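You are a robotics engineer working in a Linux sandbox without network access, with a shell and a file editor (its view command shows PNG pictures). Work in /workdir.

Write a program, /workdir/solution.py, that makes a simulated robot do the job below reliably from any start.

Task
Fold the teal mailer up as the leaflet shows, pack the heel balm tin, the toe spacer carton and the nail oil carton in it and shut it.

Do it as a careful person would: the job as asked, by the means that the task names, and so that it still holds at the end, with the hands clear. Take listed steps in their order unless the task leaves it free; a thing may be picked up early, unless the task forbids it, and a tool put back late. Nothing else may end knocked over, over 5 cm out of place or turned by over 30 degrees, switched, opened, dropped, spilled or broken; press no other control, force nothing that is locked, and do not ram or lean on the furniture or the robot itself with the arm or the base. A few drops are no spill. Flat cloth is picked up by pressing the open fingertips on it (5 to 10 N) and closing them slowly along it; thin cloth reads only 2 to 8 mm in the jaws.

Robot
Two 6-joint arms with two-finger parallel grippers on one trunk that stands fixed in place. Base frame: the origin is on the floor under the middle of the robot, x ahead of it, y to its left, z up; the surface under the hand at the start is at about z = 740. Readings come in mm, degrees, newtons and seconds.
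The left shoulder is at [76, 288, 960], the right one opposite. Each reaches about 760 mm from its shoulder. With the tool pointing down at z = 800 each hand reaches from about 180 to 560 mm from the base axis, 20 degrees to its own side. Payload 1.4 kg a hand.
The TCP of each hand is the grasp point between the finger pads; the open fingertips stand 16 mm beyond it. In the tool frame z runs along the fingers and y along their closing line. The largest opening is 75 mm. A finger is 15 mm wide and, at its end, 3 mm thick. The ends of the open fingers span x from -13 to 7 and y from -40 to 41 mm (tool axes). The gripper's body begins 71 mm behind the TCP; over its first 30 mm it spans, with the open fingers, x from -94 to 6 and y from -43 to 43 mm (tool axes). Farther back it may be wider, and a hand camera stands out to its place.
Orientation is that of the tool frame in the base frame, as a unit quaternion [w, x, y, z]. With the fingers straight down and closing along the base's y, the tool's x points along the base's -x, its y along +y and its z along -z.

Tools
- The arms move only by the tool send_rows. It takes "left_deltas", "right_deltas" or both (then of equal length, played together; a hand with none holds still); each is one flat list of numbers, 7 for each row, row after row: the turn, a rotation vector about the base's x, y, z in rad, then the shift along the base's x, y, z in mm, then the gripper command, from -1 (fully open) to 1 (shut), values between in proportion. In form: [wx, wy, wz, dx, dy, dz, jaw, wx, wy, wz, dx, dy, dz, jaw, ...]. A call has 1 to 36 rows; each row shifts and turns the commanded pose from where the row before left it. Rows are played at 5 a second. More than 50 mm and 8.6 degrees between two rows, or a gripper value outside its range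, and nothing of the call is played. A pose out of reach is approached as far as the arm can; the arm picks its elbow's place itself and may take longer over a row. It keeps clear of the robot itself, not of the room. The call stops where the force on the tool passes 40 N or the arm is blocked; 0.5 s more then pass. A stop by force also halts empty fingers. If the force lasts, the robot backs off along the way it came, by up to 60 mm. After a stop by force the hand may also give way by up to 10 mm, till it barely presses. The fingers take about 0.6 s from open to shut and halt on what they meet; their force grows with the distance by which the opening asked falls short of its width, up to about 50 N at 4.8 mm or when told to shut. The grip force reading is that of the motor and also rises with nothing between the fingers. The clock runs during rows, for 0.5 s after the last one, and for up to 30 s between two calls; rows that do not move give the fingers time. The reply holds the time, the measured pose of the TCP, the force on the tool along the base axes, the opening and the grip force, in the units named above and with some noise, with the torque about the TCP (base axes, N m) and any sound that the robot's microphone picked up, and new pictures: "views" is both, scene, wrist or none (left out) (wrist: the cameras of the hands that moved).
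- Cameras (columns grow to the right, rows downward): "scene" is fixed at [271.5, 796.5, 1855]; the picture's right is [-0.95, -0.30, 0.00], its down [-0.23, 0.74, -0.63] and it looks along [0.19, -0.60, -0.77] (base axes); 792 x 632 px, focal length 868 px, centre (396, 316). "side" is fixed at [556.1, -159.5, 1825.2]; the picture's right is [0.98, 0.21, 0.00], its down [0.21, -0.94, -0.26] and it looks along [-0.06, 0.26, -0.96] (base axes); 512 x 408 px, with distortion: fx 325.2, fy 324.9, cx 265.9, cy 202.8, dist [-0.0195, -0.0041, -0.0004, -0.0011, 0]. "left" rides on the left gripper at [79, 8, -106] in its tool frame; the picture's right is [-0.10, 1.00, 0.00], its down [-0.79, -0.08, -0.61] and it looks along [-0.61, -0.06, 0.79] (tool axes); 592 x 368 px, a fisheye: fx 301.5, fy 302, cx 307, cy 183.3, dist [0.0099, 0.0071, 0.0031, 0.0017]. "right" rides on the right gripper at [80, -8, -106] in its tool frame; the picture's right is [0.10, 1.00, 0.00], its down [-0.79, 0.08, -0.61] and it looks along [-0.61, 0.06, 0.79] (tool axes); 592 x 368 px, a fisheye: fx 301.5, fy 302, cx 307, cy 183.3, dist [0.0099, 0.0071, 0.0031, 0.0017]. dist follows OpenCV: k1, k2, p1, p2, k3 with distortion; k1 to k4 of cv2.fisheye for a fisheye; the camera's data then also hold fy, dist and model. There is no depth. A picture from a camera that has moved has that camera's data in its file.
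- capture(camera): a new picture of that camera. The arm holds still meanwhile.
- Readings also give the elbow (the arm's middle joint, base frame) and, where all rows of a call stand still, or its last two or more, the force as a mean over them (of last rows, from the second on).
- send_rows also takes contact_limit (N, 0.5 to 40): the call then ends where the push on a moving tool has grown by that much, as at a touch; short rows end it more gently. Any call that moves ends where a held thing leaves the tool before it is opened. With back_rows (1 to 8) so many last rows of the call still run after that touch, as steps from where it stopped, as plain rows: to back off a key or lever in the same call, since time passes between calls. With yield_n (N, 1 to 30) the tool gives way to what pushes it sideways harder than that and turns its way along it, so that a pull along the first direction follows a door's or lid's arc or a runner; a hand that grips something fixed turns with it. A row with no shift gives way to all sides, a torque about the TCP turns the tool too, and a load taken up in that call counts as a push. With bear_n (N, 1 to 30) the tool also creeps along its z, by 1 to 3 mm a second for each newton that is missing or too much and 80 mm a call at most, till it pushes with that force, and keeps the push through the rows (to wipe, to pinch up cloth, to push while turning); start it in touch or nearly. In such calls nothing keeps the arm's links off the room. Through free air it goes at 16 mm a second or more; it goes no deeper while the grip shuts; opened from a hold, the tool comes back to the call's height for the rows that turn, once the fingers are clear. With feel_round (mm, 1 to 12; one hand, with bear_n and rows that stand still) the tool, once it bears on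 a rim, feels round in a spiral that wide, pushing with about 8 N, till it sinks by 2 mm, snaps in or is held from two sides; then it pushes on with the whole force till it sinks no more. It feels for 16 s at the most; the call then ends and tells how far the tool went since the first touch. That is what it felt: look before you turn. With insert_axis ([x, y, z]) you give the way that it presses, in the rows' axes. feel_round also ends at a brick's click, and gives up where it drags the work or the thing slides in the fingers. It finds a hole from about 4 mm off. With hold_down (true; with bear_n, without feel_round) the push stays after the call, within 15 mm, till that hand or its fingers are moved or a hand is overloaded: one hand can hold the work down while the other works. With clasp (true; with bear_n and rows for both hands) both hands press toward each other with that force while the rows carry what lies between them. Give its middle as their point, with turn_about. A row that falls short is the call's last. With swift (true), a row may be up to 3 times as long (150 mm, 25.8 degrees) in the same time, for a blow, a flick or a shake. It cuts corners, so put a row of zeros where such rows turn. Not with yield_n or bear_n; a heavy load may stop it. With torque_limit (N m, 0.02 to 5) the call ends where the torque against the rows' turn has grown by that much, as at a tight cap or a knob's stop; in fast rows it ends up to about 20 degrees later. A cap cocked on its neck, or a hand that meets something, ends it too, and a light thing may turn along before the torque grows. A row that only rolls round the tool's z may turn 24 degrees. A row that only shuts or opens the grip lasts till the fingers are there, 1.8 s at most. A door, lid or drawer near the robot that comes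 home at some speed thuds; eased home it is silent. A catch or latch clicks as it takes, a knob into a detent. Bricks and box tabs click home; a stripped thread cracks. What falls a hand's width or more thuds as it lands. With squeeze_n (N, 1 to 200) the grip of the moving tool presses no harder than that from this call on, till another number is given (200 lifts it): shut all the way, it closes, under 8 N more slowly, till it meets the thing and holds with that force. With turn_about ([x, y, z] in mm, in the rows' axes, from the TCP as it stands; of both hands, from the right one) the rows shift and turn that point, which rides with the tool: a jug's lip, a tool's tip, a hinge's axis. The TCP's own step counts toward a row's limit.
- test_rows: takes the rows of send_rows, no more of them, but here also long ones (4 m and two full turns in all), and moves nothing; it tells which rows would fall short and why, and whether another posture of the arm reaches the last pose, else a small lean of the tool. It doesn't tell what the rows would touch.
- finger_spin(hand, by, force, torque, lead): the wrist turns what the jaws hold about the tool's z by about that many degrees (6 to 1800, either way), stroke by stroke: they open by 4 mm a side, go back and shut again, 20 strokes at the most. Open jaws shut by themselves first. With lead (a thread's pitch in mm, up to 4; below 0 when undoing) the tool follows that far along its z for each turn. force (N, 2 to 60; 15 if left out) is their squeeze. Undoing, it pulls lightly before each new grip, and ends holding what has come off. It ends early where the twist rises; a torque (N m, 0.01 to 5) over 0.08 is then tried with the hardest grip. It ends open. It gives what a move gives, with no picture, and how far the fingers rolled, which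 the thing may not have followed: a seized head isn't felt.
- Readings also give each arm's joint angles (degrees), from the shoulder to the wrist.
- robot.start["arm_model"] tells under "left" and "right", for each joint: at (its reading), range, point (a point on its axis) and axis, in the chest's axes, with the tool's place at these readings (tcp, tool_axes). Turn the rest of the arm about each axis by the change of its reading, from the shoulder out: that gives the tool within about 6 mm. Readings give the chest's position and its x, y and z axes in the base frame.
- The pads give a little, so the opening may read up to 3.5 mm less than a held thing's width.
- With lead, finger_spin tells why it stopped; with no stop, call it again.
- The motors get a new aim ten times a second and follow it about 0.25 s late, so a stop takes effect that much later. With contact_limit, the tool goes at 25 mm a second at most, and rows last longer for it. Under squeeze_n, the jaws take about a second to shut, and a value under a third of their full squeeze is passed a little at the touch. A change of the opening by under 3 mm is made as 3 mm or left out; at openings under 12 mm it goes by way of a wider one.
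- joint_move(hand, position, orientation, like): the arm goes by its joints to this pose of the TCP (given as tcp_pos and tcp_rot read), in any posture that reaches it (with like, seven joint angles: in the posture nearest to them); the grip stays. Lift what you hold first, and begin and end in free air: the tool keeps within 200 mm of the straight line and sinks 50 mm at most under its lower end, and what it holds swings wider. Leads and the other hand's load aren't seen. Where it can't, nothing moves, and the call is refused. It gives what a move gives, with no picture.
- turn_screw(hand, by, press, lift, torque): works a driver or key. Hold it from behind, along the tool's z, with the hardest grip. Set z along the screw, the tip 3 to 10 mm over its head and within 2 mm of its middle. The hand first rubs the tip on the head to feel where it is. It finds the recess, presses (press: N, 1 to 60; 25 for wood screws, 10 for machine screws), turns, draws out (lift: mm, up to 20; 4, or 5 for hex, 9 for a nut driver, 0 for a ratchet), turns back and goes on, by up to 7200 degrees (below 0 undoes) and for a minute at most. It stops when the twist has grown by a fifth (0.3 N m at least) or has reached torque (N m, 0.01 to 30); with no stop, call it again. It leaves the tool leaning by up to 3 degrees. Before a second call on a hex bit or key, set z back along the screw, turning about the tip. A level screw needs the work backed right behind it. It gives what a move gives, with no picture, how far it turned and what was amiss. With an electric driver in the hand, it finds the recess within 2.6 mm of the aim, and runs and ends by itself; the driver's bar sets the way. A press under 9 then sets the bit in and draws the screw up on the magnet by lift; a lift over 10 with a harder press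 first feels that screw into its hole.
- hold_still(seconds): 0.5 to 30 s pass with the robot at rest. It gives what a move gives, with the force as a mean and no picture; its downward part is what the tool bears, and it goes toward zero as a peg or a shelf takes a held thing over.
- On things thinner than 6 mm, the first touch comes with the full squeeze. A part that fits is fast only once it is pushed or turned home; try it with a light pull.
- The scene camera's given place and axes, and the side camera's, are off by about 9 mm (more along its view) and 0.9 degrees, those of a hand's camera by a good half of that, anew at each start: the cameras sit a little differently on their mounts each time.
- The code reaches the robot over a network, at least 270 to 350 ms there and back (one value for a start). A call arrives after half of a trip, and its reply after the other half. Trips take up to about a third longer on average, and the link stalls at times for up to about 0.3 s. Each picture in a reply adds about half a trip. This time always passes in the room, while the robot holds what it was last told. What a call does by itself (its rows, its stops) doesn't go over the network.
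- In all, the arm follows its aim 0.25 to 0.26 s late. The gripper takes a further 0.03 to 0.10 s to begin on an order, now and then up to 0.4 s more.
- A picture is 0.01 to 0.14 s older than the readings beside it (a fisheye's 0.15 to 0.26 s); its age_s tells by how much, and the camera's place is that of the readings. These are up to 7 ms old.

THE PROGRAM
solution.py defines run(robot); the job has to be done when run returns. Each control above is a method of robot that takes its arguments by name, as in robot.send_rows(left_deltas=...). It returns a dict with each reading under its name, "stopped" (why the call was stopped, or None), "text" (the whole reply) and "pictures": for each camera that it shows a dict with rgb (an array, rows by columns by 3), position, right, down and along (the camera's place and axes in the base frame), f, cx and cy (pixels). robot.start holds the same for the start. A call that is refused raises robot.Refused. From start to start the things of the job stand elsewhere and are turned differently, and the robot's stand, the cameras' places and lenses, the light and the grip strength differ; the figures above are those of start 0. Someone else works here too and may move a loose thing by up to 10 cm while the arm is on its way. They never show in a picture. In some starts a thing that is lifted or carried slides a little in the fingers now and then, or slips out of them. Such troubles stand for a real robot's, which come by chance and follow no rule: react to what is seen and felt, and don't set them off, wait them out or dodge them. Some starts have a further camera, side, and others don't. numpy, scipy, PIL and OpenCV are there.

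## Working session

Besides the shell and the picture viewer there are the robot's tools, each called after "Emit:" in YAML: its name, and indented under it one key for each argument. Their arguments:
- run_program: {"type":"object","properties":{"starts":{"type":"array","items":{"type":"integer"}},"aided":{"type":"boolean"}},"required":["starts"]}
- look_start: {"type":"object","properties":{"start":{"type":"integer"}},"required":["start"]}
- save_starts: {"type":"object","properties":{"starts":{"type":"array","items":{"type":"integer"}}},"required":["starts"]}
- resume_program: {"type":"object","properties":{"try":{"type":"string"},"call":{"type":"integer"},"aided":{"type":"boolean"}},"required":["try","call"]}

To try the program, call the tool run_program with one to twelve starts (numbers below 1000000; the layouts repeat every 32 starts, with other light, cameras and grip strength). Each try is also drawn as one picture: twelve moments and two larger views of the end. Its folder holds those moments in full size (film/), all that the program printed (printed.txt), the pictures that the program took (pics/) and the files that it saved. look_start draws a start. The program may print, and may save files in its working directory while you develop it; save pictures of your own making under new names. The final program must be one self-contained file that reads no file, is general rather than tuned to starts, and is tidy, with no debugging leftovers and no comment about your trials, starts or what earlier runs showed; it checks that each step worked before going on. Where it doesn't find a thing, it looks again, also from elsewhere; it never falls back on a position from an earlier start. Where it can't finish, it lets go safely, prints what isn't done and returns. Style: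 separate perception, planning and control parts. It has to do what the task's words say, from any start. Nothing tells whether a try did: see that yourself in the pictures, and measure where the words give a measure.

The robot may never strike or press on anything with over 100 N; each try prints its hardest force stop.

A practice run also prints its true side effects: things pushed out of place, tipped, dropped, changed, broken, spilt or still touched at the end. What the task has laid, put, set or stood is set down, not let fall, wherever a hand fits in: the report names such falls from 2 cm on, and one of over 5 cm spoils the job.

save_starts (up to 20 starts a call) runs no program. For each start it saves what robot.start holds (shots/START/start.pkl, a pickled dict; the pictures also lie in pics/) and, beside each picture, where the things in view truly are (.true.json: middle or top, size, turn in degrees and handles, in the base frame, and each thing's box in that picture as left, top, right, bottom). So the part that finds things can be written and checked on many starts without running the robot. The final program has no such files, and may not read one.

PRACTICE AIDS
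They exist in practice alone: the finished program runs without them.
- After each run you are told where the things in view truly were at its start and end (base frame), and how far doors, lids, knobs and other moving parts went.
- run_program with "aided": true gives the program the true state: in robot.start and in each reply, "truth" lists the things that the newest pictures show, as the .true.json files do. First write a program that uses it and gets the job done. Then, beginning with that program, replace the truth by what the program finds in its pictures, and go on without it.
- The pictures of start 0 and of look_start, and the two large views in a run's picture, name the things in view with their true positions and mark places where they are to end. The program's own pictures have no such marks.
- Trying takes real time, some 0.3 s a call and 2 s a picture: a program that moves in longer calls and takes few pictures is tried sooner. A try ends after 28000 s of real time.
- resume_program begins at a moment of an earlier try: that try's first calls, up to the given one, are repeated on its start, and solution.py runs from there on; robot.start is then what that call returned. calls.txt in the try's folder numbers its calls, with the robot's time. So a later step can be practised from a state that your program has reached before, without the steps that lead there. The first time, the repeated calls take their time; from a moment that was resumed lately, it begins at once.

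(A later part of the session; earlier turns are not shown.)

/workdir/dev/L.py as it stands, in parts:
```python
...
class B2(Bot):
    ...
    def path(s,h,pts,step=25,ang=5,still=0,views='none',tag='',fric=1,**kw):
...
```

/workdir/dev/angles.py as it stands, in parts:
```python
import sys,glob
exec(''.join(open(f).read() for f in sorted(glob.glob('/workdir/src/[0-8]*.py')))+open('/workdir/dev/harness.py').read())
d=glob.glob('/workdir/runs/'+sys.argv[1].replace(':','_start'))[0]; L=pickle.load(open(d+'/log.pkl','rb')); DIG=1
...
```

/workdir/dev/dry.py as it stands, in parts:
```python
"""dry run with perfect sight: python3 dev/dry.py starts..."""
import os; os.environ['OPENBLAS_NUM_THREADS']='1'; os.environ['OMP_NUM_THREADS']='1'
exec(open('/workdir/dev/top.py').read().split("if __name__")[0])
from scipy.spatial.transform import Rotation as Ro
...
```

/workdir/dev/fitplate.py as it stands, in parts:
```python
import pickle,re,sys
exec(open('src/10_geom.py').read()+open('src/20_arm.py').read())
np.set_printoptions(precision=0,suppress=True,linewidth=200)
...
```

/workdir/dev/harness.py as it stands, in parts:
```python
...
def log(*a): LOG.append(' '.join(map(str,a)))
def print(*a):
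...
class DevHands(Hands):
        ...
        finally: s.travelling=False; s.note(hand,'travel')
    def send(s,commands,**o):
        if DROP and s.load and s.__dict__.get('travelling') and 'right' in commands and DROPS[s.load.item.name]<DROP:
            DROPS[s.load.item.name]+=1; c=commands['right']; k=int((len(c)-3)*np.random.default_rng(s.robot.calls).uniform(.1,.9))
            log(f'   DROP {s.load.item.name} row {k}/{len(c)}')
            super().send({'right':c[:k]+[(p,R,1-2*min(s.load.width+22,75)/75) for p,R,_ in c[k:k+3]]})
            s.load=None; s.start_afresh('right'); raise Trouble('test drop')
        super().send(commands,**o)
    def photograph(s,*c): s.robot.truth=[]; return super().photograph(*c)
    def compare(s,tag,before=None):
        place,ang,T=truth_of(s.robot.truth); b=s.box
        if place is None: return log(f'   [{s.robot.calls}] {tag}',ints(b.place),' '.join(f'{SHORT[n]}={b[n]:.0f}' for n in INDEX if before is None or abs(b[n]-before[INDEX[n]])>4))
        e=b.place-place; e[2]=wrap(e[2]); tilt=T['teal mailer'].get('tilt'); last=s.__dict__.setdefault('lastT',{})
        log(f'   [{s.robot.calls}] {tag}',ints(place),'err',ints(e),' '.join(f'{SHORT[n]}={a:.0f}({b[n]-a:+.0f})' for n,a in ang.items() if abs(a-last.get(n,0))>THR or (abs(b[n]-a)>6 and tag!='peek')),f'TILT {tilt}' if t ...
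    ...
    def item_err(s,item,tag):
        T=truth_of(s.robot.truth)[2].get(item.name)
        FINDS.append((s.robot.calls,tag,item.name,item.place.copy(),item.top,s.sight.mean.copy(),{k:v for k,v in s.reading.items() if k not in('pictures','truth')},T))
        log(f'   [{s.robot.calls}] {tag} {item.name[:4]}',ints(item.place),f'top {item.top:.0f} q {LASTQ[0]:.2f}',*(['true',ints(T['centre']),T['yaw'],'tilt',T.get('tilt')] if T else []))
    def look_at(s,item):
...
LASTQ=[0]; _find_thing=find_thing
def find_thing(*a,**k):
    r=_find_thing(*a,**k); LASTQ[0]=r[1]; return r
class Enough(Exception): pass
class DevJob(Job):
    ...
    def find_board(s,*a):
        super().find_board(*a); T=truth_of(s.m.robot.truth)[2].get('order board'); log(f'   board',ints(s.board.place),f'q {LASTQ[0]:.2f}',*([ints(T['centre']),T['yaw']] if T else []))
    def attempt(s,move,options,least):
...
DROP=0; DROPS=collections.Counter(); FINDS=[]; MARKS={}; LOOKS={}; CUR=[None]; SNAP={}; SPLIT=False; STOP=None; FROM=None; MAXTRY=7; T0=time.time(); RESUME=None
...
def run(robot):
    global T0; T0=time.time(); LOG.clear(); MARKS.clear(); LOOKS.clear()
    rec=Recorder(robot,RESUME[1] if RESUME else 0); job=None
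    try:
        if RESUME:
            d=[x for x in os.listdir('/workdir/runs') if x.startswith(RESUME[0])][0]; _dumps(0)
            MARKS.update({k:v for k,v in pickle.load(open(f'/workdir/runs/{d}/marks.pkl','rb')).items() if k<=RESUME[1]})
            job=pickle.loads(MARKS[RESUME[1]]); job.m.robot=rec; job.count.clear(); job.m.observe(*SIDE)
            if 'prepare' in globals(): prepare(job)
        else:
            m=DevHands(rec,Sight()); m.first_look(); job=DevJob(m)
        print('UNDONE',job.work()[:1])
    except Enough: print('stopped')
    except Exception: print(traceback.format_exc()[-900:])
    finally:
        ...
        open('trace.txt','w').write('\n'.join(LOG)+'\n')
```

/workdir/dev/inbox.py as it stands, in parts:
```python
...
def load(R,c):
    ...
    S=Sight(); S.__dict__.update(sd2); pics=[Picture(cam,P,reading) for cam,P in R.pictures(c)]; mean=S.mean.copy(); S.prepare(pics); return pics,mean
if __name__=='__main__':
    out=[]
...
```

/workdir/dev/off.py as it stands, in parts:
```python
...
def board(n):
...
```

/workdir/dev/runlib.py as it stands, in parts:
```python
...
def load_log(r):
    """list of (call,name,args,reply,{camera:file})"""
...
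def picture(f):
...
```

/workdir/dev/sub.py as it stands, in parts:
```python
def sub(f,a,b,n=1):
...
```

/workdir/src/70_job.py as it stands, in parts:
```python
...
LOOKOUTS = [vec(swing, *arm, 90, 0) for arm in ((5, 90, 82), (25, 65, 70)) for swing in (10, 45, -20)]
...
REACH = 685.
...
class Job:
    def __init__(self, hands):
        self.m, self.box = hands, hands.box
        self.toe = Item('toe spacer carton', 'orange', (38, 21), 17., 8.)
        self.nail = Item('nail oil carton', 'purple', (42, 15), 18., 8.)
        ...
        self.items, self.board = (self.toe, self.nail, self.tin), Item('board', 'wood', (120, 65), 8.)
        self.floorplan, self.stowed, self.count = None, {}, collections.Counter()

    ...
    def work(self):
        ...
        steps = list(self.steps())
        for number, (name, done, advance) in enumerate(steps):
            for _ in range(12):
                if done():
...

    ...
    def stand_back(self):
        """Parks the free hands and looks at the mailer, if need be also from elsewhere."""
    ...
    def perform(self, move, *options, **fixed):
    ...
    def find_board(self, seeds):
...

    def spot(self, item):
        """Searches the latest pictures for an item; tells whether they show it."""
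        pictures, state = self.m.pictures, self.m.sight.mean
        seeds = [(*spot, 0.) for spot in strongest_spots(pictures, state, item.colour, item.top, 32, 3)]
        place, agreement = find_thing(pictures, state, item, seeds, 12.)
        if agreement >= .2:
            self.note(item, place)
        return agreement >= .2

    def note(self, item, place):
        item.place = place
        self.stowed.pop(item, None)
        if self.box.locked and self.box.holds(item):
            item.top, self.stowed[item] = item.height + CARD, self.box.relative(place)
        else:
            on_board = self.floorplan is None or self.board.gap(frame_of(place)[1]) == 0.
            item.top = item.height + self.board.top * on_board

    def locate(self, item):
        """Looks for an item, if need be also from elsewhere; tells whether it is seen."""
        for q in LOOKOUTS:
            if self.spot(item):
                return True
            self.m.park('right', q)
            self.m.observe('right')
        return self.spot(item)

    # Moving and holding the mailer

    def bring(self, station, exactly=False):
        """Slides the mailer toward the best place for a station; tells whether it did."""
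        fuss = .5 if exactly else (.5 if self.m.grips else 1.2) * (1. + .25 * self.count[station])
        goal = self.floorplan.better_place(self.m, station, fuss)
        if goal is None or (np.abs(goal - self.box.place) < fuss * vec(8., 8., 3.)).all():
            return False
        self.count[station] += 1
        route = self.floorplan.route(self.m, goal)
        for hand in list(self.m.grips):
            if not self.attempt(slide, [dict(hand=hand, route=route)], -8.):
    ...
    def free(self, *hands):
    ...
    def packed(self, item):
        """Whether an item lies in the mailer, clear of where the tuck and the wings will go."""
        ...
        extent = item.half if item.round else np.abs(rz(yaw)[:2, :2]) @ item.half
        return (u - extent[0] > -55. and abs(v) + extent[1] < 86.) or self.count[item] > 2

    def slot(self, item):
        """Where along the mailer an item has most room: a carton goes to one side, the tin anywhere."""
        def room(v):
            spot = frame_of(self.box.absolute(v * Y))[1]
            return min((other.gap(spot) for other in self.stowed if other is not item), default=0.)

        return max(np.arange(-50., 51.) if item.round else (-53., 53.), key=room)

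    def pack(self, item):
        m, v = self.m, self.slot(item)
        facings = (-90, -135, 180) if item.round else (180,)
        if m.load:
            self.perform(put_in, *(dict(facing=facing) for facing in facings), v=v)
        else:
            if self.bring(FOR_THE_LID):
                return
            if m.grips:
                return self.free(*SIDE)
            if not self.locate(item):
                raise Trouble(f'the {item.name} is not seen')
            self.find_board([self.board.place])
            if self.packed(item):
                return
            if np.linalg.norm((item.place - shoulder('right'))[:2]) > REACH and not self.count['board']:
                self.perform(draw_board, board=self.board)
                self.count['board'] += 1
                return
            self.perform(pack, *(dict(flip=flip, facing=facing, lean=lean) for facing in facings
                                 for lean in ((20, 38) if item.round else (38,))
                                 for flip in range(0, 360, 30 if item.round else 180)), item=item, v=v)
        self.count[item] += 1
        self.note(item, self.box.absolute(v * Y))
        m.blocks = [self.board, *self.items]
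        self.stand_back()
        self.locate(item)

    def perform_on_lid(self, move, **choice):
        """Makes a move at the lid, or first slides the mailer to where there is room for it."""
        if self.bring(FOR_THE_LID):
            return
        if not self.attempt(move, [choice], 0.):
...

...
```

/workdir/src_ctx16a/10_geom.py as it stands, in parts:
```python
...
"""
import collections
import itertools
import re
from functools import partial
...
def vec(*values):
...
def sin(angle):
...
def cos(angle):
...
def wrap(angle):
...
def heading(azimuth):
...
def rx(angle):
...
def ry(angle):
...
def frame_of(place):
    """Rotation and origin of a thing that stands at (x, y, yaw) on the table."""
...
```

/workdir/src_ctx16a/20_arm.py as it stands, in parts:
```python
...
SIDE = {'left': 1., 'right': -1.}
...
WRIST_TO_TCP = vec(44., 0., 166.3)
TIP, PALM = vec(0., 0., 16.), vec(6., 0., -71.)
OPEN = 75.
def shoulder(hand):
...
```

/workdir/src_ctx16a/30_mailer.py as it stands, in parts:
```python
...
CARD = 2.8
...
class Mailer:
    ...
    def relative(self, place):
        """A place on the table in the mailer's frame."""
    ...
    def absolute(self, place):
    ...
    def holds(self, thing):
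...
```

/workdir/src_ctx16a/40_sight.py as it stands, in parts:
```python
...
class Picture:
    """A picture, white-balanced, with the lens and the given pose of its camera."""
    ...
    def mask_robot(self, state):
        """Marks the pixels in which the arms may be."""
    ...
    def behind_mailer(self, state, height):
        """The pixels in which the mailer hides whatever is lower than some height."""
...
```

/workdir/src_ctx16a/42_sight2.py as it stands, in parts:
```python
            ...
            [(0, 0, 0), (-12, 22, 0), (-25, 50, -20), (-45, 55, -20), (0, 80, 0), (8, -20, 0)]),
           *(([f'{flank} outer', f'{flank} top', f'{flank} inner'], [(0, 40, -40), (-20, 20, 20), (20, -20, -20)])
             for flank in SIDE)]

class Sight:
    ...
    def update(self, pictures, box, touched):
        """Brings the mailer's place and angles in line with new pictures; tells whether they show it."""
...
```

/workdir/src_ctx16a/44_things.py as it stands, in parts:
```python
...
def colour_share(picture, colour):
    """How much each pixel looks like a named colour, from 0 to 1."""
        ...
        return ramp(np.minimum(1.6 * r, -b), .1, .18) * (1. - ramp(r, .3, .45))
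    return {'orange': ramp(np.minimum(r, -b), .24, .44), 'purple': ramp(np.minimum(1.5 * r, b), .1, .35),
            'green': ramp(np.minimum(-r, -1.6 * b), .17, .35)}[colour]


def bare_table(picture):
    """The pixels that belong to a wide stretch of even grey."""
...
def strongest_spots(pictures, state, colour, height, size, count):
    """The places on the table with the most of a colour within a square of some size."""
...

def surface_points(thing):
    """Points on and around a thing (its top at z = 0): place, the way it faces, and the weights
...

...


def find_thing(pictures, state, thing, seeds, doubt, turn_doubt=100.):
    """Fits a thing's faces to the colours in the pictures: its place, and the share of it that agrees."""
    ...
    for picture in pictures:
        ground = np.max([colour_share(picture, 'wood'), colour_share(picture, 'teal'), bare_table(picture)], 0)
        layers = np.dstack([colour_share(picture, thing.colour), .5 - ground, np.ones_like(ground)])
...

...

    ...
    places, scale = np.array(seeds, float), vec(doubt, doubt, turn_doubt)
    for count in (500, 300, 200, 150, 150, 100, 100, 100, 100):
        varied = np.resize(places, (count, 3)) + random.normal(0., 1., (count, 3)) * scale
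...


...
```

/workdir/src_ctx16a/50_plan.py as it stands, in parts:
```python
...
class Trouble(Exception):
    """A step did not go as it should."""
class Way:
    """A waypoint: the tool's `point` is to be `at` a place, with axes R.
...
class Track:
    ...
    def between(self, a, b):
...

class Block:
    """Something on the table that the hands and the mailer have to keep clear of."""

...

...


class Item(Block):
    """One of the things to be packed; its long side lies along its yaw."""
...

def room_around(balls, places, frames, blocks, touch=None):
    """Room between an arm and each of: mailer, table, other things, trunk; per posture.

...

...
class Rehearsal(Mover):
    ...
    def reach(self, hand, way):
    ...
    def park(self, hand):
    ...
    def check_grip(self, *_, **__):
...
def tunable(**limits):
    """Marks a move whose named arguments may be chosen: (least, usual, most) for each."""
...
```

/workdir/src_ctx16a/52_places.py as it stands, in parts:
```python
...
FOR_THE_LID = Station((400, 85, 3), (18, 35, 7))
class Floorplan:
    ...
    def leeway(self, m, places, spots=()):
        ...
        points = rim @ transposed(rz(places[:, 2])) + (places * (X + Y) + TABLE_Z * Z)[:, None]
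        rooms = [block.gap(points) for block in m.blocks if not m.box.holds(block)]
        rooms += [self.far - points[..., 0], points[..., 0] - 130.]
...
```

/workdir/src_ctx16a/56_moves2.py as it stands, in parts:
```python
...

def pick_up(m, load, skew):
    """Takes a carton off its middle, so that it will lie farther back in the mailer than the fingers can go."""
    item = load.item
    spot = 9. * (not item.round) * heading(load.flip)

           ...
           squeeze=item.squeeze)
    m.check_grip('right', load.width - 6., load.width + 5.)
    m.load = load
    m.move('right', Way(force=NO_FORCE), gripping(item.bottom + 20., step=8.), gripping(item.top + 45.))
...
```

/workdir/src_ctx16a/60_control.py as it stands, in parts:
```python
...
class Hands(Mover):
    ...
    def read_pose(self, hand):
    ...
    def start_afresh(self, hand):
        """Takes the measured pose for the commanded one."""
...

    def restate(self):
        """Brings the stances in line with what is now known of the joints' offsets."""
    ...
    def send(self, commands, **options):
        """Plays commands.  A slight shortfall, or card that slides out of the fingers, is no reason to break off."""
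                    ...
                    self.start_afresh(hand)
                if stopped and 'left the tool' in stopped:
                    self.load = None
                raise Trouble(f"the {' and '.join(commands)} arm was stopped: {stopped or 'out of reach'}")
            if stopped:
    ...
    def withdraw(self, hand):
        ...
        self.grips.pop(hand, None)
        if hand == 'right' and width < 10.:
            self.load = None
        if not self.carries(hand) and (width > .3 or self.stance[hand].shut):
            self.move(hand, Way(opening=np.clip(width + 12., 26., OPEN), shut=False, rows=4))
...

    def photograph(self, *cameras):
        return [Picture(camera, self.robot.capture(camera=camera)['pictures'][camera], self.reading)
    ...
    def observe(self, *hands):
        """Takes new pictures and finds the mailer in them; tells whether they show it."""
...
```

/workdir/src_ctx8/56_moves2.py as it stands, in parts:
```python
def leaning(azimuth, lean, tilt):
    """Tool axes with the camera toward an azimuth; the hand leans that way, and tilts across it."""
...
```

```bash
cd /workdir && python3 - <<'P'
import sys; sys.path.insert(0,'dev')
from sub import *
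sub('src/10_geom.py','import collections\n','import collections\nimport copy\n')
sub('src/20_arm.py','TIP, PALM = vec(0., 0., 16.), vec(6., 0., -71.)','TIP, PALM, LENS = vec(0., 0., 16.), vec(6., 0., -71.), vec(80., 0., -106.)')
sub('src/42_sight2.py',"""           *(([f'{flank} outer', f'{flank} top', f'{flank} inner'], [(0, 40, -40), (-20, 20, 20), (20, -20, -20)])
             for flank in SIDE)]""","""           *(([f'{flank} outer', f'{flank} top', f'{flank} inner'],
              [(0, 40, -40), (-20, 20, 20), (20, -20, -20), (-20, -60, -60)]) for flank in SIDE)]""")
between('src/50_plan.py','class Block:','def room_around','''class Item:
    """A thing on the table.  Its long side lies along its yaw; once handled, it may have rolled about that side."""

    def __init__(self, name, colour, size, squeeze=None):
        self.name, self.colour, self.size, self.squeeze = name, colour, vec(*size), squeeze
        self.place, self.disc, self.handled = np.zeros(3), size[0] == size[1], False
        self.lay(0, 0.)

    def lay(self, roll, bottom):
        length, width, height = np.abs(rx(roll) @ self.size)
        self.roll, self.round = roll, self.disc and roll % 180 == 0
        self.half, self.height, self.bottom, self.top = vec(length, width) / 2, height, bottom, bottom + height

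    def rolled(self, roll):
        item = copy.copy(self)
        item.lay(roll, self.bottom)
        return item

    def gap(self, points):
        turn, origin = frame_of(self.place)
        local = (points - origin) @ turn
        beside = np.maximum(np.abs(local[..., :2]) - self.half, 0.)
        return np.sqrt((beside ** 2).sum(-1) + np.maximum(local[..., 2] - self.top, 0.) ** 2)


''')
sub('src/52_places.py','block.gap(points) for block','block.gap(points) - 20. * block.handled for block')
between('src/44_things.py','def surface_points','def find_thing','''def paint(thing, point, normal):
    """1 where a thing (its top at z = 0) has its own colour, -1 where it has a white label or bare metal."""
    point, normal = (point + thing.height / 2 * Z) @ rx(thing.roll) / thing.size, normal @ rx(thing.roll)
    if thing.disc:
        coloured = normal[2] > .5 and np.hypot(*point[:2]) < .5
    else:
        coloured = point[1] > .21 if normal[2] > .5 else point[2] > .21 or normal[1] > -.5
    return 1. if coloured else -1.


def surface_points(thing):
    """Points on and around a thing (its top at z = 0): place, the way it faces, and the weights
    with which the thing's own colour there, and anything but the ground, speak for it."""
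    def spread(half, count):
        return np.linspace(1. - half, half - 1., count)

    long, wide = thing.half
    if thing.round:
        rings = [(r * heading(a), r) for r in (8., 15., 19., 22., 26., 28.) for a in np.arange(0., 360., 300. / r)]
        return map(np.array, zip(*((point, Z, (1., .4) if r < long else (-1., -.47)) for point, r in rings)))
    rim = [(vec(x, s * wide, 0.), s * Y) for s in (1, -1) for x in spread(long, 15)]
    rim += [(vec(s * long, y, 0.), s * X) for s in (1, -1) for y in spread(wide, 8)]
    if thing.colour == 'wood':
        points = [(point + step * out, Z, (-np.sign(step), 0.)) for point, out in rim for step in (-9., -3., 3., 9.)]
        return map(np.array, zip(*points))
    top = [vec(x, y, 0.) for x in spread(long, 13) for y in spread(wide, 10)]
    points = [(point, Z, (paint(thing, point, Z), .4)) for point in top]
    for point, out in rim:
        for step in (1.5, 4.):
            points += [(point + step * out, -out, (-.5, -.6)), (point + step * out - thing.height * Z, out, (-.5, -.6))]
        side = [point - share * thing.height * Z for share in (.1, .5, .9)]
        points += [(spot, out, (.7 * paint(thing, spot, out), 0.)) for spot in side]
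    return map(np.array, zip(*points))


''')
sub('src/56_moves2.py','''    m.check_grip('right', load.width - 6., load.width + 5.)
''','''    held = m.width('right', load.width)
    load.width = min(item.size[1:], key=lambda width: abs(width - held))
    m.check_grip('right', load.width - 5., load.width + 5.)
''')
sub('src/56_moves2.py','''def pick_up(m, load, skew):''','''@tunable(lean=(-15, -12, 45), swing=(-100, 0, 100), distance=(230, 270, 360))
def hover(m, spot, lean, swing, distance):
    """Holds the right hand's camera over a spot on the table, with the open fingers beside it in the picture."""
    x, y, _ = shoulder('right') - spot
    R = leaning(np.degrees(np.arctan2(y, x)) + swing, lean, 0.)
    m.reach('right', Way(R @ (TIP - LENS - distance * ry(-14.) @ Z), R, TIP, OPEN, frame=spot * (X + Y)))


def pick_up(m, load, skew):''')
between('src/70_job.py',"        self.toe = Item","        self.floorplan, self.stowed",'''        self.tin = Item('heel balm tin', 'green', (50, 50, 17), 10.)
        self.toe = Item('toe spacer carton', 'orange', (76, 42, 17), 8.)
        self.nail = Item('nail oil carton', 'purple', (84, 30, 18), 8.)
        self.items, self.board = (self.tin, self.toe, self.nail), Item('board', 'wood', (240, 130, 8))
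''')
sub('src/70_job.py','for _ in range(12):','for _ in range(16):')
between('src/70_job.py',"    def spot(self, item):","    # Moving and holding",'''    def spot(self, item):
        """Searches the latest pictures for an item; tells whether they show it."""
        pictures, state = self.m.pictures, self.m.sight.mean
        seeds = [(*spot, 0.) for spot in strongest_spots(pictures, state, item.colour, item.top, 32, 3)]
        place, agreement, roll = max(((*find_thing(pictures, state, item.rolled(roll), seeds, 12.), roll)
                                      for roll in range(0, 360, 90 if item.handled else 360)), key=lambda fit: fit[1])
        if agreement >= .2:
            self.note(item, place, roll)
        return agreement >= .2

    def note(self, item, place, roll):
        item.place = place
        self.stowed.pop(item, None)
        if self.box.locked and self.box.holds(item):
            self.stowed[item] = self.box.relative(place)
        on_board = self.floorplan is None or self.board.gap(frame_of(place)[1]) == 0.
        item.lay(roll, CARD if item in self.stowed else self.board.top * on_board)

    def inspect(self, item):
        """Looks from close by at where an item is thought to lie; tells whether it is seen."""
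        spot = (item.place + self.box.absolute(self.stowed[item] * Y)) / 2 if item in self.stowed else item.place
        self.perform(hover, *(dict(swing=swing) for swing in (0, 50, -50)), spot=spot)
        self.m.observe('right')
        self.m.park('right')
        return self.spot(item)

    def locate(self, item, closely=False):
        """Looks for an item, if need be also from elsewhere; tells whether it is seen."""
        if self.spot(item) and not closely or closely and self.inspect(item):
            return True
        for q in LOOKOUTS:
            self.m.park('right', q)
            self.m.observe('right')
            if self.spot(item) and (not closely or self.inspect(item)):
                return True
        return False

''')
between('src/70_job.py',"    def slot(self, item):","    def perform_on_lid",'''    def slot(self, item):
        """Where along the mailer an item has most room."""
        def room(v):
            spot = frame_of(self.box.absolute(v * Y))[1]
            return min((other.gap(spot) for other in self.stowed if other is not item), default=0.)

        return max(np.arange(53., -54., -1.), key=room)

    def pack(self, item):
        m = self.m
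        if m.grips:
            return self.bring(FOR_THE_LID) or self.free(*SIDE)
        if not m.load and not self.ready_to_take(item):
            return
        v, facings = self.slot(item), (-90, -135, 180) if item.round else (180,)
        item.handled = True
        try:
            if m.load:
                self.perform(put_in, *(dict(facing=facing) for facing in facings), v=v)
            else:
                self.perform(pack, *(dict(flip=flip, facing=facing, lean=lean) for facing in facings
                                     for lean in ((20, 38) if item.round else (38,))
                                     for flip in range(0, 360, 30 if item.round else 180)), item=item, v=v)
        finally:
            self.note(item, m.stance['right'].at * (X + Y), item.roll)
        m.blocks = [self.board, *self.items]
        self.stand_back()
        self.locate(item)

    def ready_to_take(self, item):
        """Finds an item and makes room for taking it; tells whether it is to be taken now."""
        if not self.locate(item, item.handled):
            raise Trouble(f'the {item.name} is not seen')
        self.find_board([self.board.place])
        if self.packed(item) or self.bring(FOR_THE_LID):
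            return False
        if np.linalg.norm((item.place - shoulder('right'))[:2]) > REACH and not self.count['board']:
            self.perform(draw_board, board=self.board)
            self.count['board'] += 1
            return False
        return True

''')
P
```

```text
(no output)
```

```bash
cd /workdir && python3 - <<'P'
import sys; sys.path.insert(0,'dev')
from sub import *
between('src/70_job.py',"    def pack(self, item):","    def perform_on_lid",'''    def pack(self, item):
        m = self.m
        if m.grips:
            return self.bring(FOR_THE_LID) or self.free(*SIDE)
        if not m.load and not self.ready_to_take(item):
            return
        v, facings = self.slot(item), (-90, -135, 180) if item.round else (180,)
        self.count[item] += self.stowed.pop(item, None) is not None
        item.handled = True
        if m.load:
            self.perform(put_in, *(dict(facing=facing) for facing in facings), v=v)
        else:
            self.perform(pack, *(dict(flip=flip, facing=facing, lean=lean) for facing in facings
                                 for lean in ((20, 38) if item.round else (38,))
                                 for flip in range(0, 360, 30 if item.round else 180)), item=item, v=v)
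        item.place = self.box.absolute(v * Y)
        item.lay(item.roll, CARD)
        m.blocks = [self.board, *self.items]
        self.stand_back()
        self.spot(item)

    def ready_to_take(self, item):
        """Finds an item and makes room for taking it; tells whether it is to be taken now."""
        if not self.locate(item, item.handled):
            if not self.box.holds(item):
                raise Trouble(f'the {item.name} is not seen')
            print(f'the {item.name} went into the mailer, but cannot be made out there')
            self.note(item, self.box.absolute(self.slot(item) * Y), 0)
        self.find_board([self.board.place])
        if self.packed(item) or self.bring(FOR_THE_LID):
            return False
        if np.linalg.norm((item.place - shoulder('right'))[:2]) > REACH and not self.count['board']:
            self.perform(draw_board, board=self.board)
            self.count['board'] += 1
            return False
        return True

''')
sub('src/70_job.py',"or self.count[item] > 2","or self.count[item] > 1")
sub('src/70_job.py',"""        spot = (item.place + self.box.absolute(self.stowed[item] * Y)) / 2 if item in self.stowed else item.place
""","""        spot = self.box.absolute(.7 * Y * self.box.relative(item.place)) if self.box.holds(item) else item.place
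""")
sub('src/60_control.py','''                if stopped and 'left the tool' in stopped:
                    self.load = None
''','''                if stopped and 'left the tool' in stopped:
                    self.lose_load()
''')
sub('src/60_control.py','''        if hand == 'right' and width < 10.:
            self.load = None
''','''        if hand == 'right' and width < 10.:
            self.lose_load()
''')
sub('src/60_control.py','''    def restate(self):''','''    def lose_load(self):
        """An item that has left the fingers is to be looked for under them."""
        if self.load:
            self.load.item.place = self.read_pose('right')[0] * (X + Y)
        self.load = None

    def restate(self):''')
sub('src/56_moves2.py','9. * (not item.round)','9. * (not item.disc)')
between('dev/harness.py','    def send(s,commands,**o):','    def photograph','''    def send(s,commands,**o):
        if DROP and s.load and 'right' in commands and DROPS[s.load.item.name]<DROP:
            c=commands['right']; L=s.load
            if not hasattr(L,'left'): L.left=int(np.random.default_rng(int(1000*s.reading['time_s'])).uniform(*DROPAT))
            k=L.left; L.left-=len(c)
            if k<len(c):
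                DROPS[L.item.name]+=1; log(f'   DROP {L.item.name} row {k}/{len(c)}'); c=c+c[-1:]*3
                try: super().send({'right':c[:k]+[(p,R,1-2*min(L.width+10,75)/75) for p,R,_ in c[k:k+3]]})
                except Trouble: pass
                s.lose_load(); s.start_afresh('right'); raise Trouble('test drop')
        super().send(commands,**o)
''')
sub('dev/harness.py','DROP=0;','DROP=0; DROPAT=(5,26);')
sub('dev/harness.py',"f'top {item.top:.0f} q {LASTQ[0]:.2f}'","f'roll {item.roll} bot {item.bottom:.0f} q '+' '.join(f'{q:.2f}' for q in LASTQ[-4 if item.handled and tag!='look_at' else -1:])")
sub('dev/harness.py',"LASTQ[0]=r[1]","LASTQ.append(r[1])")
sub('dev/harness.py',"f'q {LASTQ[0]:.2f}'","f'q {LASTQ[-1]:.2f}'")
sub('dev/harness.py',"item.place.copy(),item.top,","item.place.copy(),(item.roll,item.bottom,item.handled),")
P
grep -n "Item\|\.top\|\.tin\|\.toe" dev/dry.py | cut -c1-200
cat > dev/refind.py <<'P'
# refind.py RUNGLOB [tilted]: refit saved finds with the current code
import sys,glob,os; os.environ['OPENBLAS_NUM_THREADS']='1'; sys.path.insert(0,'/workdir/dev')
exec(''.join(open(f).read() for f in sorted(glob.glob('/workdir/src/[0-8]*.py'))))
from runlib import *
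class H: box=None
ITEMS={i.name:i for i in Job(H).items}
def cases(pattern):
    for d in sorted(glob.glob('/workdir/runs/'+pattern)):
        if not os.path.exists(d+'/finds.pkl'): continue
        r=os.path.basename(d).replace('_start',':'); log=load_log(r); by={e[0]:e for e in log}; last={}
        for call,tag,name,place,top,state,reading,T in pickle.load(open(d+'/finds.pkl','rb')):
            if not T: continue
            c=call
            while c in by and not by[c][4]: c-=1
            if c not in by: continue
            files={}; cc=c
            while cc in by and by[cc][4] and not set(by[cc][4])&set(files): files.update(by[cc][4]); cc-=1
            while cc in by and by[cc][4]: cc-=1
            if cc in by: reading=by[cc][3]
            yield r,c,tag,name,place,state,reading,T,files
def load(files,reading,state):
    P=[Picture(k,picture(files[k]),reading) for k in ('scene','left','right') if k in files]
    for p in P: p.mask_robot(state)
    return P
if __name__=='__main__':
    seen=set(); off={}
    for r,c,tag,name,place,state,reading,T,files in cases(sys.argv[1]):
        if not T.get('tilt') and tag=='look_at': off[r]=place[:2]-T['centre'][:2]
        if bool(T.get('tilt'))!=(len(sys.argv)>2): continue
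        key=(r,name,tag=='look_at',tuple(np.round(np.array(T['centre'])/12)),len(files))
        if key in seen: continue
        seen.add(key); P=load(files,reading,state); item=ITEMS[name]; t=T.get('tilt') or 0
        h=abs(sin(t))*item.size[1]+abs(cos(t))*item.size[2]; item.lay(0,float(np.clip(T['centre'][2]-740-h/2,0,8)))
        seeds=[(*s,0.) for s in strongest_spots(P,state,item.colour,item.top,32,3)]
        F=[find_thing(P,state,item.rolled(k),seeds,12.) for k in (0,90,180,270)]; i=int(np.argmax([f[1] for f in F])); p=F[i][0]
        e=p[:2]-T['centre'][:2]-off.get(r,0)
        print(r,c,tag[:4],len(files),name[:4],'tilt',t,'->',90*i,' '.join(f'{f[1]:.2f}' for f in F),f'err {e[0]:.0f} {e[1]:.0f} {(p[2]-T["yaw"]+90)%180-90:.0f}')
P
timeout 550 python3 dev/refind.py '071_*' tilted
```

```text
39:            s.count['board']+=1; d=30*unit((shoulder('right')-s.board.place)*(X+Y)); s.board.place+=d; s.m.true[s.tin.name]+=d
071:61 270 spot 3 toe  tilt 180 -> 180 0.38 0.30 0.57 0.14 err -2 -7 -0
071:61 273 look 1 toe  tilt 180 -> 180 0.35 0.71 0.77 0.35 err -2 -2 -1
071:61 296 spot 3 toe  tilt 180 -> 180 0.29 0.33 0.60 0.12 err -3 -1 0
071:61 298 look 1 toe  tilt 180 -> 180 0.34 0.68 0.78 0.16 err -1 -1 -1
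071:61 319 spot 3 toe  tilt 180 -> 180 0.27 0.27 0.57 0.09 err -7 -1 0
071:61 321 look 1 toe  tilt 180 -> 180 0.33 0.67 0.77 0.10 err -0 -2 -2
071:61 342 spot 3 toe  tilt 180 -> 180 0.30 0.27 0.56 0.10 err -7 -0 -1
071:61 344 look 1 toe  tilt 180 -> 180 0.31 0.66 0.76 0.15 err -2 -3 -1
071:63 260 spot 3 toe  tilt 30 -> 90 0.25 0.40 0.35 0.11 err -18 40 3
071:63 262 look 1 toe  tilt 30 -> 90 0.35 0.37 0.27 0.32 err -19 -4 -1
071:63 271 spot 3 toe  tilt 90 -> 90 0.36 0.61 0.44 0.14 err -5 3 4
071:63 273 look 1 toe  tilt 90 -> 90 0.33 0.81 0.36 0.27 err 0 4 -1
071:63 284 spot 3 toe  tilt 167 -> 180 0.30 0.45 0.68 0.08 err 3 -3 -4
071:63 287 look 1 toe  tilt 167 -> 180 0.38 0.47 0.66 0.34 err -1 3 -3
071:64 281 spot 3 toe  tilt 180 -> 180 0.29 0.24 0.53 0.18 err 1 -1 -1
071:64 283 look 1 toe  tilt 180 -> 180 0.41 0.72 0.75 0.16 err 1 4 -2
071:64 327 spot 3 toe  tilt 180 -> 180 0.33 0.24 0.54 0.20 err 2 -1 -1
071:64 329 look 1 toe  tilt 180 -> 180 0.34 0.74 0.77 0.29 err 0 -2 -2
071:64 349 spot 3 toe  tilt 180 -> 180 0.33 0.24 0.52 0.21 err 3 -0 -2
071:64 351 look 1 toe  tilt 180 -> 180 0.37 0.68 0.81 0.35 err 0 -1 -2
071:65 264 spot 3 toe  tilt 90 -> 180 0.36 0.32 0.44 0.27 err 8 6 -5
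071:65 266 look 1 toe  tilt 90 -> 270 0.27 0.37 0.29 0.45 err 8 3 -1
071:66 258 spot 3 toe  tilt 22 -> 0 0.29 0.16 0.22 0.16 err 3 13 3
071:66 260 look 1 toe  tilt 22 -> 0 0.40 0.37 0.35 0.14 err -11 11 89
071:66 269 spot 3 toe  tilt 25 -> 0 0.32 0.18 0.27 0.18 err 4 16 14
071:66 271 look 1 toe  tilt 25 -> 0 0.38 0.31 0.27 0.30 err 1 18 -5
071:67 283 spot 3 toe  tilt 76 -> 0 0.27 0.20 0.23 0.27 err -14 -19 63
071:67 285 look 1 toe  tilt 76 -> 0 0.38 0.32 0.31 0.33 err -2 7 -0
071:67 327 spot 3 nail tilt 37 -> 90 0.15 0.23 0.13 0.13 err -11 41 -53
071:67 330 spot 2 nail tilt 37 -> 90 0.33 0.35 0.25 0.22 err -11 27 -51
071:67 348 spot 3 heel tilt 31 -> 0 0.48 0.23 0.48 0.22 err -0 -18 -29
071:67 351 look 2 heel tilt 31 -> 0 0.42 0.24 0.42 0.24 err 4 -16 41
071:67 361 spot 3 heel tilt 25 -> 0 0.49 0.28 0.49 0.28 err -1 -15 55
071:67 364 look 2 heel tilt 25 -> 0 0.43 0.25 0.43 0.25 err 0 -15 33
071:67 386 spot 3 heel tilt 25 -> 0 0.51 0.25 0.51 0.24 err 1 -16 43
071:67 389 look 2 heel tilt 25 -> 0 0.44 0.28 0.44 0.28 err 1 -15 43
071:67 399 spot 3 heel tilt 25 -> 0 0.49 0.31 0.49 0.31 err 0 -18 61
071:67 402 look 2 heel tilt 25 -> 0 0.44 0.27 0.44 0.27 err -1 -17 60
071:67 424 spot 3 heel tilt 81 -> 270 0.01 0.06 0.01 0.06 err -1 7 -5
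071:67 427 spot 2 heel tilt 81 -> 90 0.01 0.06 0.01 0.06 err -1 11 2
```

```bash
cd /workdir && timeout 560 python3 dev/refind.py '071_*' > /tmp/o.txt; wc -l /tmp/o.txt; awk '$9!=0 || $10<0.33 || ($3=="look" && ($15>4||$15<-4||$16>4||$16<-4))' /tmp/o.txt; sed -n 1,60p dev/dry.py | cut -c1-220
```

```text
64 /tmp/o.txt
071:61 257 spot 3 toe  tilt 0 -> 0 0.28 0.07 0.10 0.09 err -2 -2 -0
071:62 281 look 1 nail tilt 0 -> 0 0.34 0.16 0.17 0.27 err -0 5 0
071:62 316 spot 3 nail tilt 0 -> 0 0.31 0.29 0.25 0.26 err -0 -5 -1
071:62 318 look 1 nail tilt 0 -> 270 0.18 0.16 0.18 0.24 err -5 -7 -1
071:62 330 spot 3 nail tilt 0 -> 0 0.07 0.02 0.03 0.03 err -0 -7 -2
071:62 333 spot 2 nail tilt 0 -> 0 0.12 0.03 0.04 0.06 err -2 -9 -1
071:62 366 look 1 heel tilt 0 -> 0 0.68 0.24 0.68 0.24 err -79 -30 -66
071:64 266 spot 3 toe  tilt 0 -> 0 0.29 0.18 0.12 0.07 err -2 6 1
071:67 294 spot 3 toe  tilt 0 -> 0 0.27 0.12 0.14 0.09 err -27 5 -21
071:67 300 look 1 toe  tilt 0 -> 0 0.56 0.38 0.35 0.25 err 7 -2 0
"""dry run with perfect sight: python3 dev/dry.py starts..."""
import os; os.environ['OPENBLAS_NUM_THREADS']='1'; os.environ['OMP_NUM_THREADS']='1'
exec(open('/workdir/dev/top.py').read().split("if __name__")[0])
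from scipy.spatial.transform import Rotation as Ro
cv2.setNumThreads(1)
class Fake:
    class Refused(Exception): pass
    def __init__(s,start): s.pose={}; s.start=start; s.t=0; s.n=0; s.pics=0; s.m=None
    def rep(s):
        r=dict(time_s=s.t,stopped=None,text='',pictures={})
        for h in SIDE:
            p,R=s.pose.get(h,s.m.commanded[h]); q=Ro.from_matrix(R).as_quat()
            r.update({h+'_tcp_pos':list(p),h+'_tcp_rot':[q[3],*q[:3]],h+'_force':[0,0,0],h+'_width':s.m.stance[h].opening})
        return r
    def send_rows(s,left_deltas=None,right_deltas=None,**k):
        for h,d in (('left',left_deltas),('right',right_deltas)):
            if d is not None:
                d=np.reshape(d,(-1,7)); assert 1<=len(d)<=36 and np.linalg.norm(d[:,:3],axis=1).max()<np.radians(8.6) and np.linalg.norm(d[:,3:6],axis=1).max()<50 and np.abs(d[:,6]).max()<=1; n=len(d)
                p,R=s.pose.get(h,s.m.commanded[h])
                for r in d: p=p+r[3:6]; R=Ro.from_rotvec(r[:3]).as_matrix()@R
                s.pose[h]=p,R
        s.t+=.2*n+.85; s.n+=1; return s.rep()
class DryHands(Hands):
    def check_grip(s,*a): pass
    def until_clicks(s,c,a): return a[:1]
    def observe(s,*h): s.robot.pics+=1+len(h); return True
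    def look_at(s,i): s.robot.pics+=1
    def move(s,hand,*w,**k):
        super().move(hand,*w,**k)
        if s.load: st=s.stance['right']; s.true[s.load.item.name]=vec(*st.at[:2],np.degrees(np.arctan2(st.R[0,1],-st.R[1,1]))-s.load.flip)
class DryJob(Job):
    def survey(s):
        n=s.n; s.stand_back(); s.board.place=board(n).place; s.m.true={i.name:vec(*layout(n)[i.name]['centre'][:2],layout(n)[i.name]['yaw']) for i in s.items}
        for i in s.items: s.spot(i)
        s.m.blocks=[s.board,*s.items]; s.floorplan=Floorplan(EDGE[n],max(np.vstack(s.box.outlines())[:,0].max()+25.,700.))
    def find_board(s,seeds):
        s.m.blocks=[s.board,*s.items]
        if s.count['board']==1:
            s.count['board']+=1; d=30*unit((shoulder('right')-s.board.place)*(X+Y)); s.board.place+=d; s.m.true[s.tin.name]+=d
    def spot(s,i): s.note(i,s.m.true[i.name]); return True
    def attempt(s,move,options,least):
        t=time.time(); c,room=tune(s.m,move,options); y=why(s.m,move,c,1)
        if V or room<(LIM if room>=least else 99): print(f'  {s.n} {move.__name__} {y}{"" if room>=least else " REFUSED"} at',np.round(s.box.place).astype(int),*([show({k:v for k,v in c.items() if k!='item'}),f'{time.tim
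        if room>=least:
            move(s.m,**c); s.log.append(move.__name__)
            if 'route' in c: s.boxes.append(s.box.folded({}))
        return room>=least
V=os.environ.get('V'); LIM=float(os.environ.get('LIM',-6))
def dry(n,setup=None):
    f=Fake(pickle.load(open(f'/workdir/shots/{n}/start.pkl','rb'))); m=f.m=DryHands(f,Sight()); m.box.place=vec(*start_place(n)); j=DryJob(m); j.n=n; j.log=[]; j.boxes=[]
    if setup: setup(j)
    t=time.time(); left=j.work(); print(n,'LEFT' if left else 'ok',left[:1],f'{time.time()-t:.0f}s robot {f.t:.0f}s calls {f.n} pics {f.pics}',*(np.round(b.place).astype(int) for b in j.boxes),flush=True); return j
if sys.argv[0].endswith('dry.py'):
    for n in sys.argv[1:]: dry(int(n))
```

```bash
cd /workdir && grep -E '\[(281|316|318|330|333)\] (spot|look_at)' runs/071_start62/trace.txt | cut -c1-110; grep nail /tmp/o.txt | awk '{printf "%s/%s:%s ", $2,$3,$10}'; echo; for n in 61 62 63 64 65 66 67; do grep -E 'spot True nail' runs/071_start$n/trace.txt | head -1 | sed 's/.* q //; s/ true.*//' ; done | paste -sd' '; python3 dev/pic.py 071:62 2 0.8 - 281 318
```

```text
   [281] look_at nail [324 -266 91] top 26 q 0.42 true [340 -261 757] 92.0 tilt 0
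   [316] spot True nail [247 38 71] top 18 q 0.33 true [258 41 749] 72.0 tilt 0
   [318] look_at nail [248 43 71] top 18 q 0.38 true [258 41 749] 72.0 tilt 0
   [330] spot False nail [391 146 4] top 21 q 0.08 true [407 148 752] 4.0 tilt 0
   [333] spot False nail [391 146 4] top 21 q 0.18 true [407 148 752] 4.0 tilt 0
5/spot:0.61 5/spot:0.55 281/look:0.34 291/spot:0.51 306/look:0.43 316/spot:0.31 318/look:0.18 330/spot:0.07 333/spot:0.12 5/spot:0.54 5/spot:0.46 5/spot:0.54 5/spot:0.57 5/spot:0.47 315/spot:0.40 317/look:0.59 5/spot:0.50 
0.54 0.52 0.43 0.34 0.43 0.47 0.47
```

View /workdir/v/a.png

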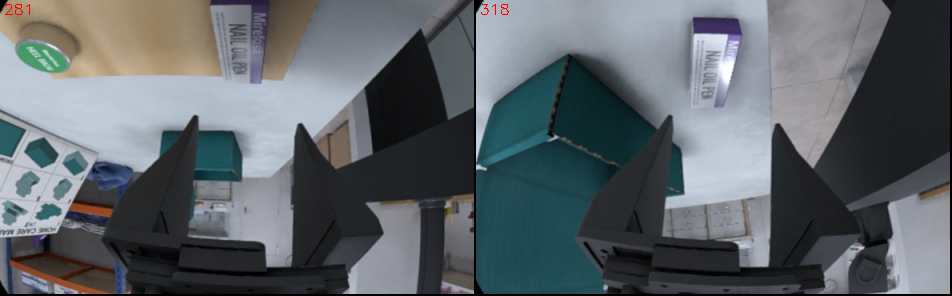

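```bash
cd /workdir && ls runs/*/finds.pkl | wc -l && cat > dev/purple.py <<'P'
import sys; sys.argv=['x']; exec(open('/workdir/dev/refind.py').read().split("if __name__")[0])
src=open('/workdir/src/44_things.py').read()
C=[c for c in cases('07*') if c[3].startswith('nail') and not c[7].get('tilt')]
PP=[load(c[8],c[6],c[5]) for c in C]
print('   ',' '.join(f'{c[1]:4d}' for c in C))
for lo,hi,neg in ((.1,.35,1),(.1,.35,0),(.16,.38,1),(.2,.42,1),(.16,.38,0)):
    s=src.replace("b), .1, .35)",f"b), {lo}, {hi})")
    if not neg: s=s.replace(".7 * paint(thing, spot, out)",".7 * max(paint(thing, spot, out),0)")
    exec(s); out=[];E=[]
    for c,P in zip(C,PP):
        item=ITEMS[c[3]]; T=c[7]; item.lay(0,T['centre'][2]-749); state=c[5]
        seeds=[(*q,0.) for q in strongest_spots(P,state,item.colour,item.top,32,3)]
        p,q=find_thing(P,state,item,seeds,12.); out.append(q); E.append(abs(wrap(p[2]-T['yaw'])))
    print(lo,hi,neg,' '.join(f'{q:.2f}' for q in out),'yaw',np.round(sorted(E)[-3:]))
P
python3 dev/purple.py
```

```text
13
       5    5  279  281  291  294  297  300  303  306  316  318  330  333  336    5    5    5    5    5  315  317    5
0.1 0.35 1 0.61 0.55 0.47 0.34 0.51 0.51 0.51 0.51 0.51 0.43 0.31 0.18 0.07 0.12 0.36 0.54 0.46 0.54 0.57 0.47 0.40 0.59 0.50 yaw [ 4.  6. 89.]
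0.1 0.35 0 0.61 0.55 0.47 0.36 0.51 0.51 0.51 0.51 0.51 0.43 0.31 0.16 0.07 0.12 0.36 0.54 0.46 0.54 0.57 0.47 0.40 0.59 0.50 yaw [ 4.  6. 71.]
0.16 0.38 1 0.58 0.51 0.43 0.23 0.48 0.48 0.48 0.48 0.48 0.40 0.28 0.16 0.05 0.08 0.24 0.51 0.43 0.51 0.54 0.45 0.35 0.57 0.46 yaw [ 4.  7. 89.]
0.2 0.42 1 0.55 0.49 0.40 0.27 0.45 0.45 0.46 0.45 0.45 0.13 0.24 0.12 0.02 0.06 0.16 0.49 0.41 0.49 0.51 0.37 0.28 0.53 0.40 yaw [83. 84. 89.]
0.16 0.38 0 0.58 0.51 0.43 0.24 0.48 0.48 0.48 0.48 0.48 0.40 0.28 0.16 0.05 0.08 0.24 0.51 0.43 0.51 0.54 0.45 0.35 0.57 0.46 yaw [ 4.  6. 90.]
```

```bash
cd /workdir && cat > dev/purple.py <<'P'
import sys; sys.argv=['x']; exec(open('/workdir/dev/refind.py').read().split("if __name__")[0])
src=open('/workdir/src/44_things.py').read()
C=[c for c in cases('071_start62') if c[1] in (281,318,333)]
PP=[load(c[8],c[6],c[5]) for c in C]; ims=[]
for bare in (1,0):
    s=src if bare else src.replace(", bare_table(picture)]","]")
    exec(s)
    for c,P in zip(C,PP):
        item=ITEMS[c[3]]; T=c[7]; item.lay(0,T['centre'][2]-749); state=c[5]
        p,q=find_thing(P,state,item,[c[4]],10.,6.); print(bare,c[1],np.round(p-c[4]),round(q,2))
        if bare:
            k=P[-1]; ims.append(np.hstack([k.rgb[...,::-1],255*np.dstack([colour_share(k,'purple'),bare_table(k)*.5,np.maximum(k.hidden,k.behind_mailer(state,item.top))*.5])]))
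cv2.imwrite('v/a.png',cv2.resize(np.vstack(ims),None,fx=.75,fy=.75))
P
python3 dev/purple.py
```

```text
1 281 [-0.  0. -0.] 0.42
1 318 [-0. -0.  0.] 0.38
1 333 [-11.  -6.  -2.] 0.14
0 281 [-0. -1. -0.] 0.36
0 318 [-2.  4.  4.] 0.16
0 333 [-11.  -6.  -2.] 0.14[ WARN:0@1.172] global loadsave.cpp:1063 imwrite_ Unsupported depth image for selected encoder is fallbacked to CV_8U.
```

View /workdir/v/a.png

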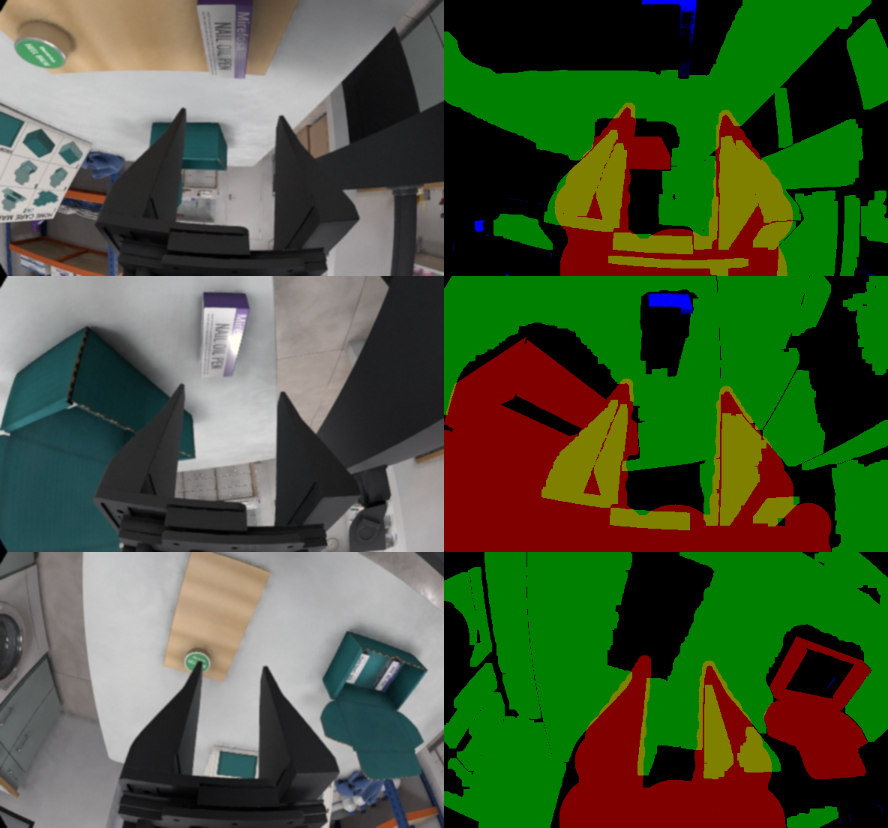

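```bash
cd /workdir && cat > dev/purple.py <<'P'
import sys,time; sys.argv=['x']; exec(open('/workdir/dev/refind.py').read().split("if __name__")[0])
src=open('/workdir/src/44_things.py').read()
C=[c for c in cases('071*') if c[3].startswith('nail') and not c[7].get('tilt') and c[1] not in (294,297,300)]
PP=[load(c[8],c[6],c[5]) for c in C]
print('   ',' '.join(f'{c[1]:4d}' for c in C))
for lo,hi,d,n in ((.1,.35,20,500),(.1,.35,20,1200),(.07,.27,20,1200),(.05,.22,20,1200)):
    s=src.replace("b), .1, .35)",f"b), {lo}, {hi})").replace('(500, 300,',f'({n}, {max(n//3,300)},')
    exec(s); out=[];E=[]; t=time.time()
    for c,P in zip(C,PP):
        item=ITEMS[c[3]]; T=c[7]; item.lay(0,T['centre'][2]-749); state=c[5]
        seeds=[(*q,0.) for q in strongest_spots(P,state,item.colour,item.top,32,3)]
        p,q=find_thing(P,state,item,seeds,d); out.append(q); E.append(abs(wrap(p[2]-T['yaw'])))
    print(lo,hi,n,' '.join(f'{q:.2f}' for q in out),'yaw',np.round(sorted(E)[-3:]),round((time.time()-t)/len(C),2))
P
python3 dev/purple.py; ls dev | paste -sd' '
```

```text
       5    5  279  281  291  303  306  316  318  330  333  336    5    5    5    5    5  315  317    5
0.1 0.35 500 0.61 0.55 0.46 0.42 0.51 0.51 0.43 0.31 0.37 0.07 0.14 0.36 0.54 0.46 0.54 0.57 0.47 0.40 0.59 0.50 yaw [3. 4. 6.] 0.29
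0.1 0.35 1200 0.61 0.55 0.46 0.42 0.51 0.51 0.43 0.31 0.37 0.07 0.14 0.36 0.54 0.46 0.54 0.57 0.47 0.40 0.59 0.50 yaw [3. 4. 7.] 0.41
0.07 0.27 1200 0.65 0.59 0.51 0.46 0.54 0.54 0.47 0.37 0.41 0.12 0.25 0.44 0.58 0.49 0.57 0.61 0.51 0.43 0.62 0.56 yaw [4. 4. 6.] 0.4
0.05 0.22 1200 0.68 0.62 0.55 0.51 0.57 0.57 0.50 0.40 0.44 0.17 0.36 0.46 0.61 0.51 0.60 0.64 0.53 0.44 0.64 0.59 yaw [4. 4. 4.] 0.4
L.py angles.py bare.py boardmoves.py body.py calls.py cam.py ctl0.py dry.py drypack.py e1.py e10.py e11.py e12.py e13.py e14.py e15.py e16.py e17.py e18.py e19.py e2.py e20.py e3.py e4.py e5.py e6.py e7.py e8.py e9.py fake.py fitplate.py geo.py harness.py harness_old.py hpic.py inbox.py inbox2.py kin.py lay.py lib0.py liftstat.py maps.py model0.py mont.py off.py packs.py peeks.sh pic.py prys.py purple.py pv.py refind.py relook.py rl.py runlib.py sheet.py sub.py t1.py t2.py top.py viz.py x_items.py x_lidmap.py x_pin.py x_pry.py x_pry2.py x_pry3.py x_pry4.py
```

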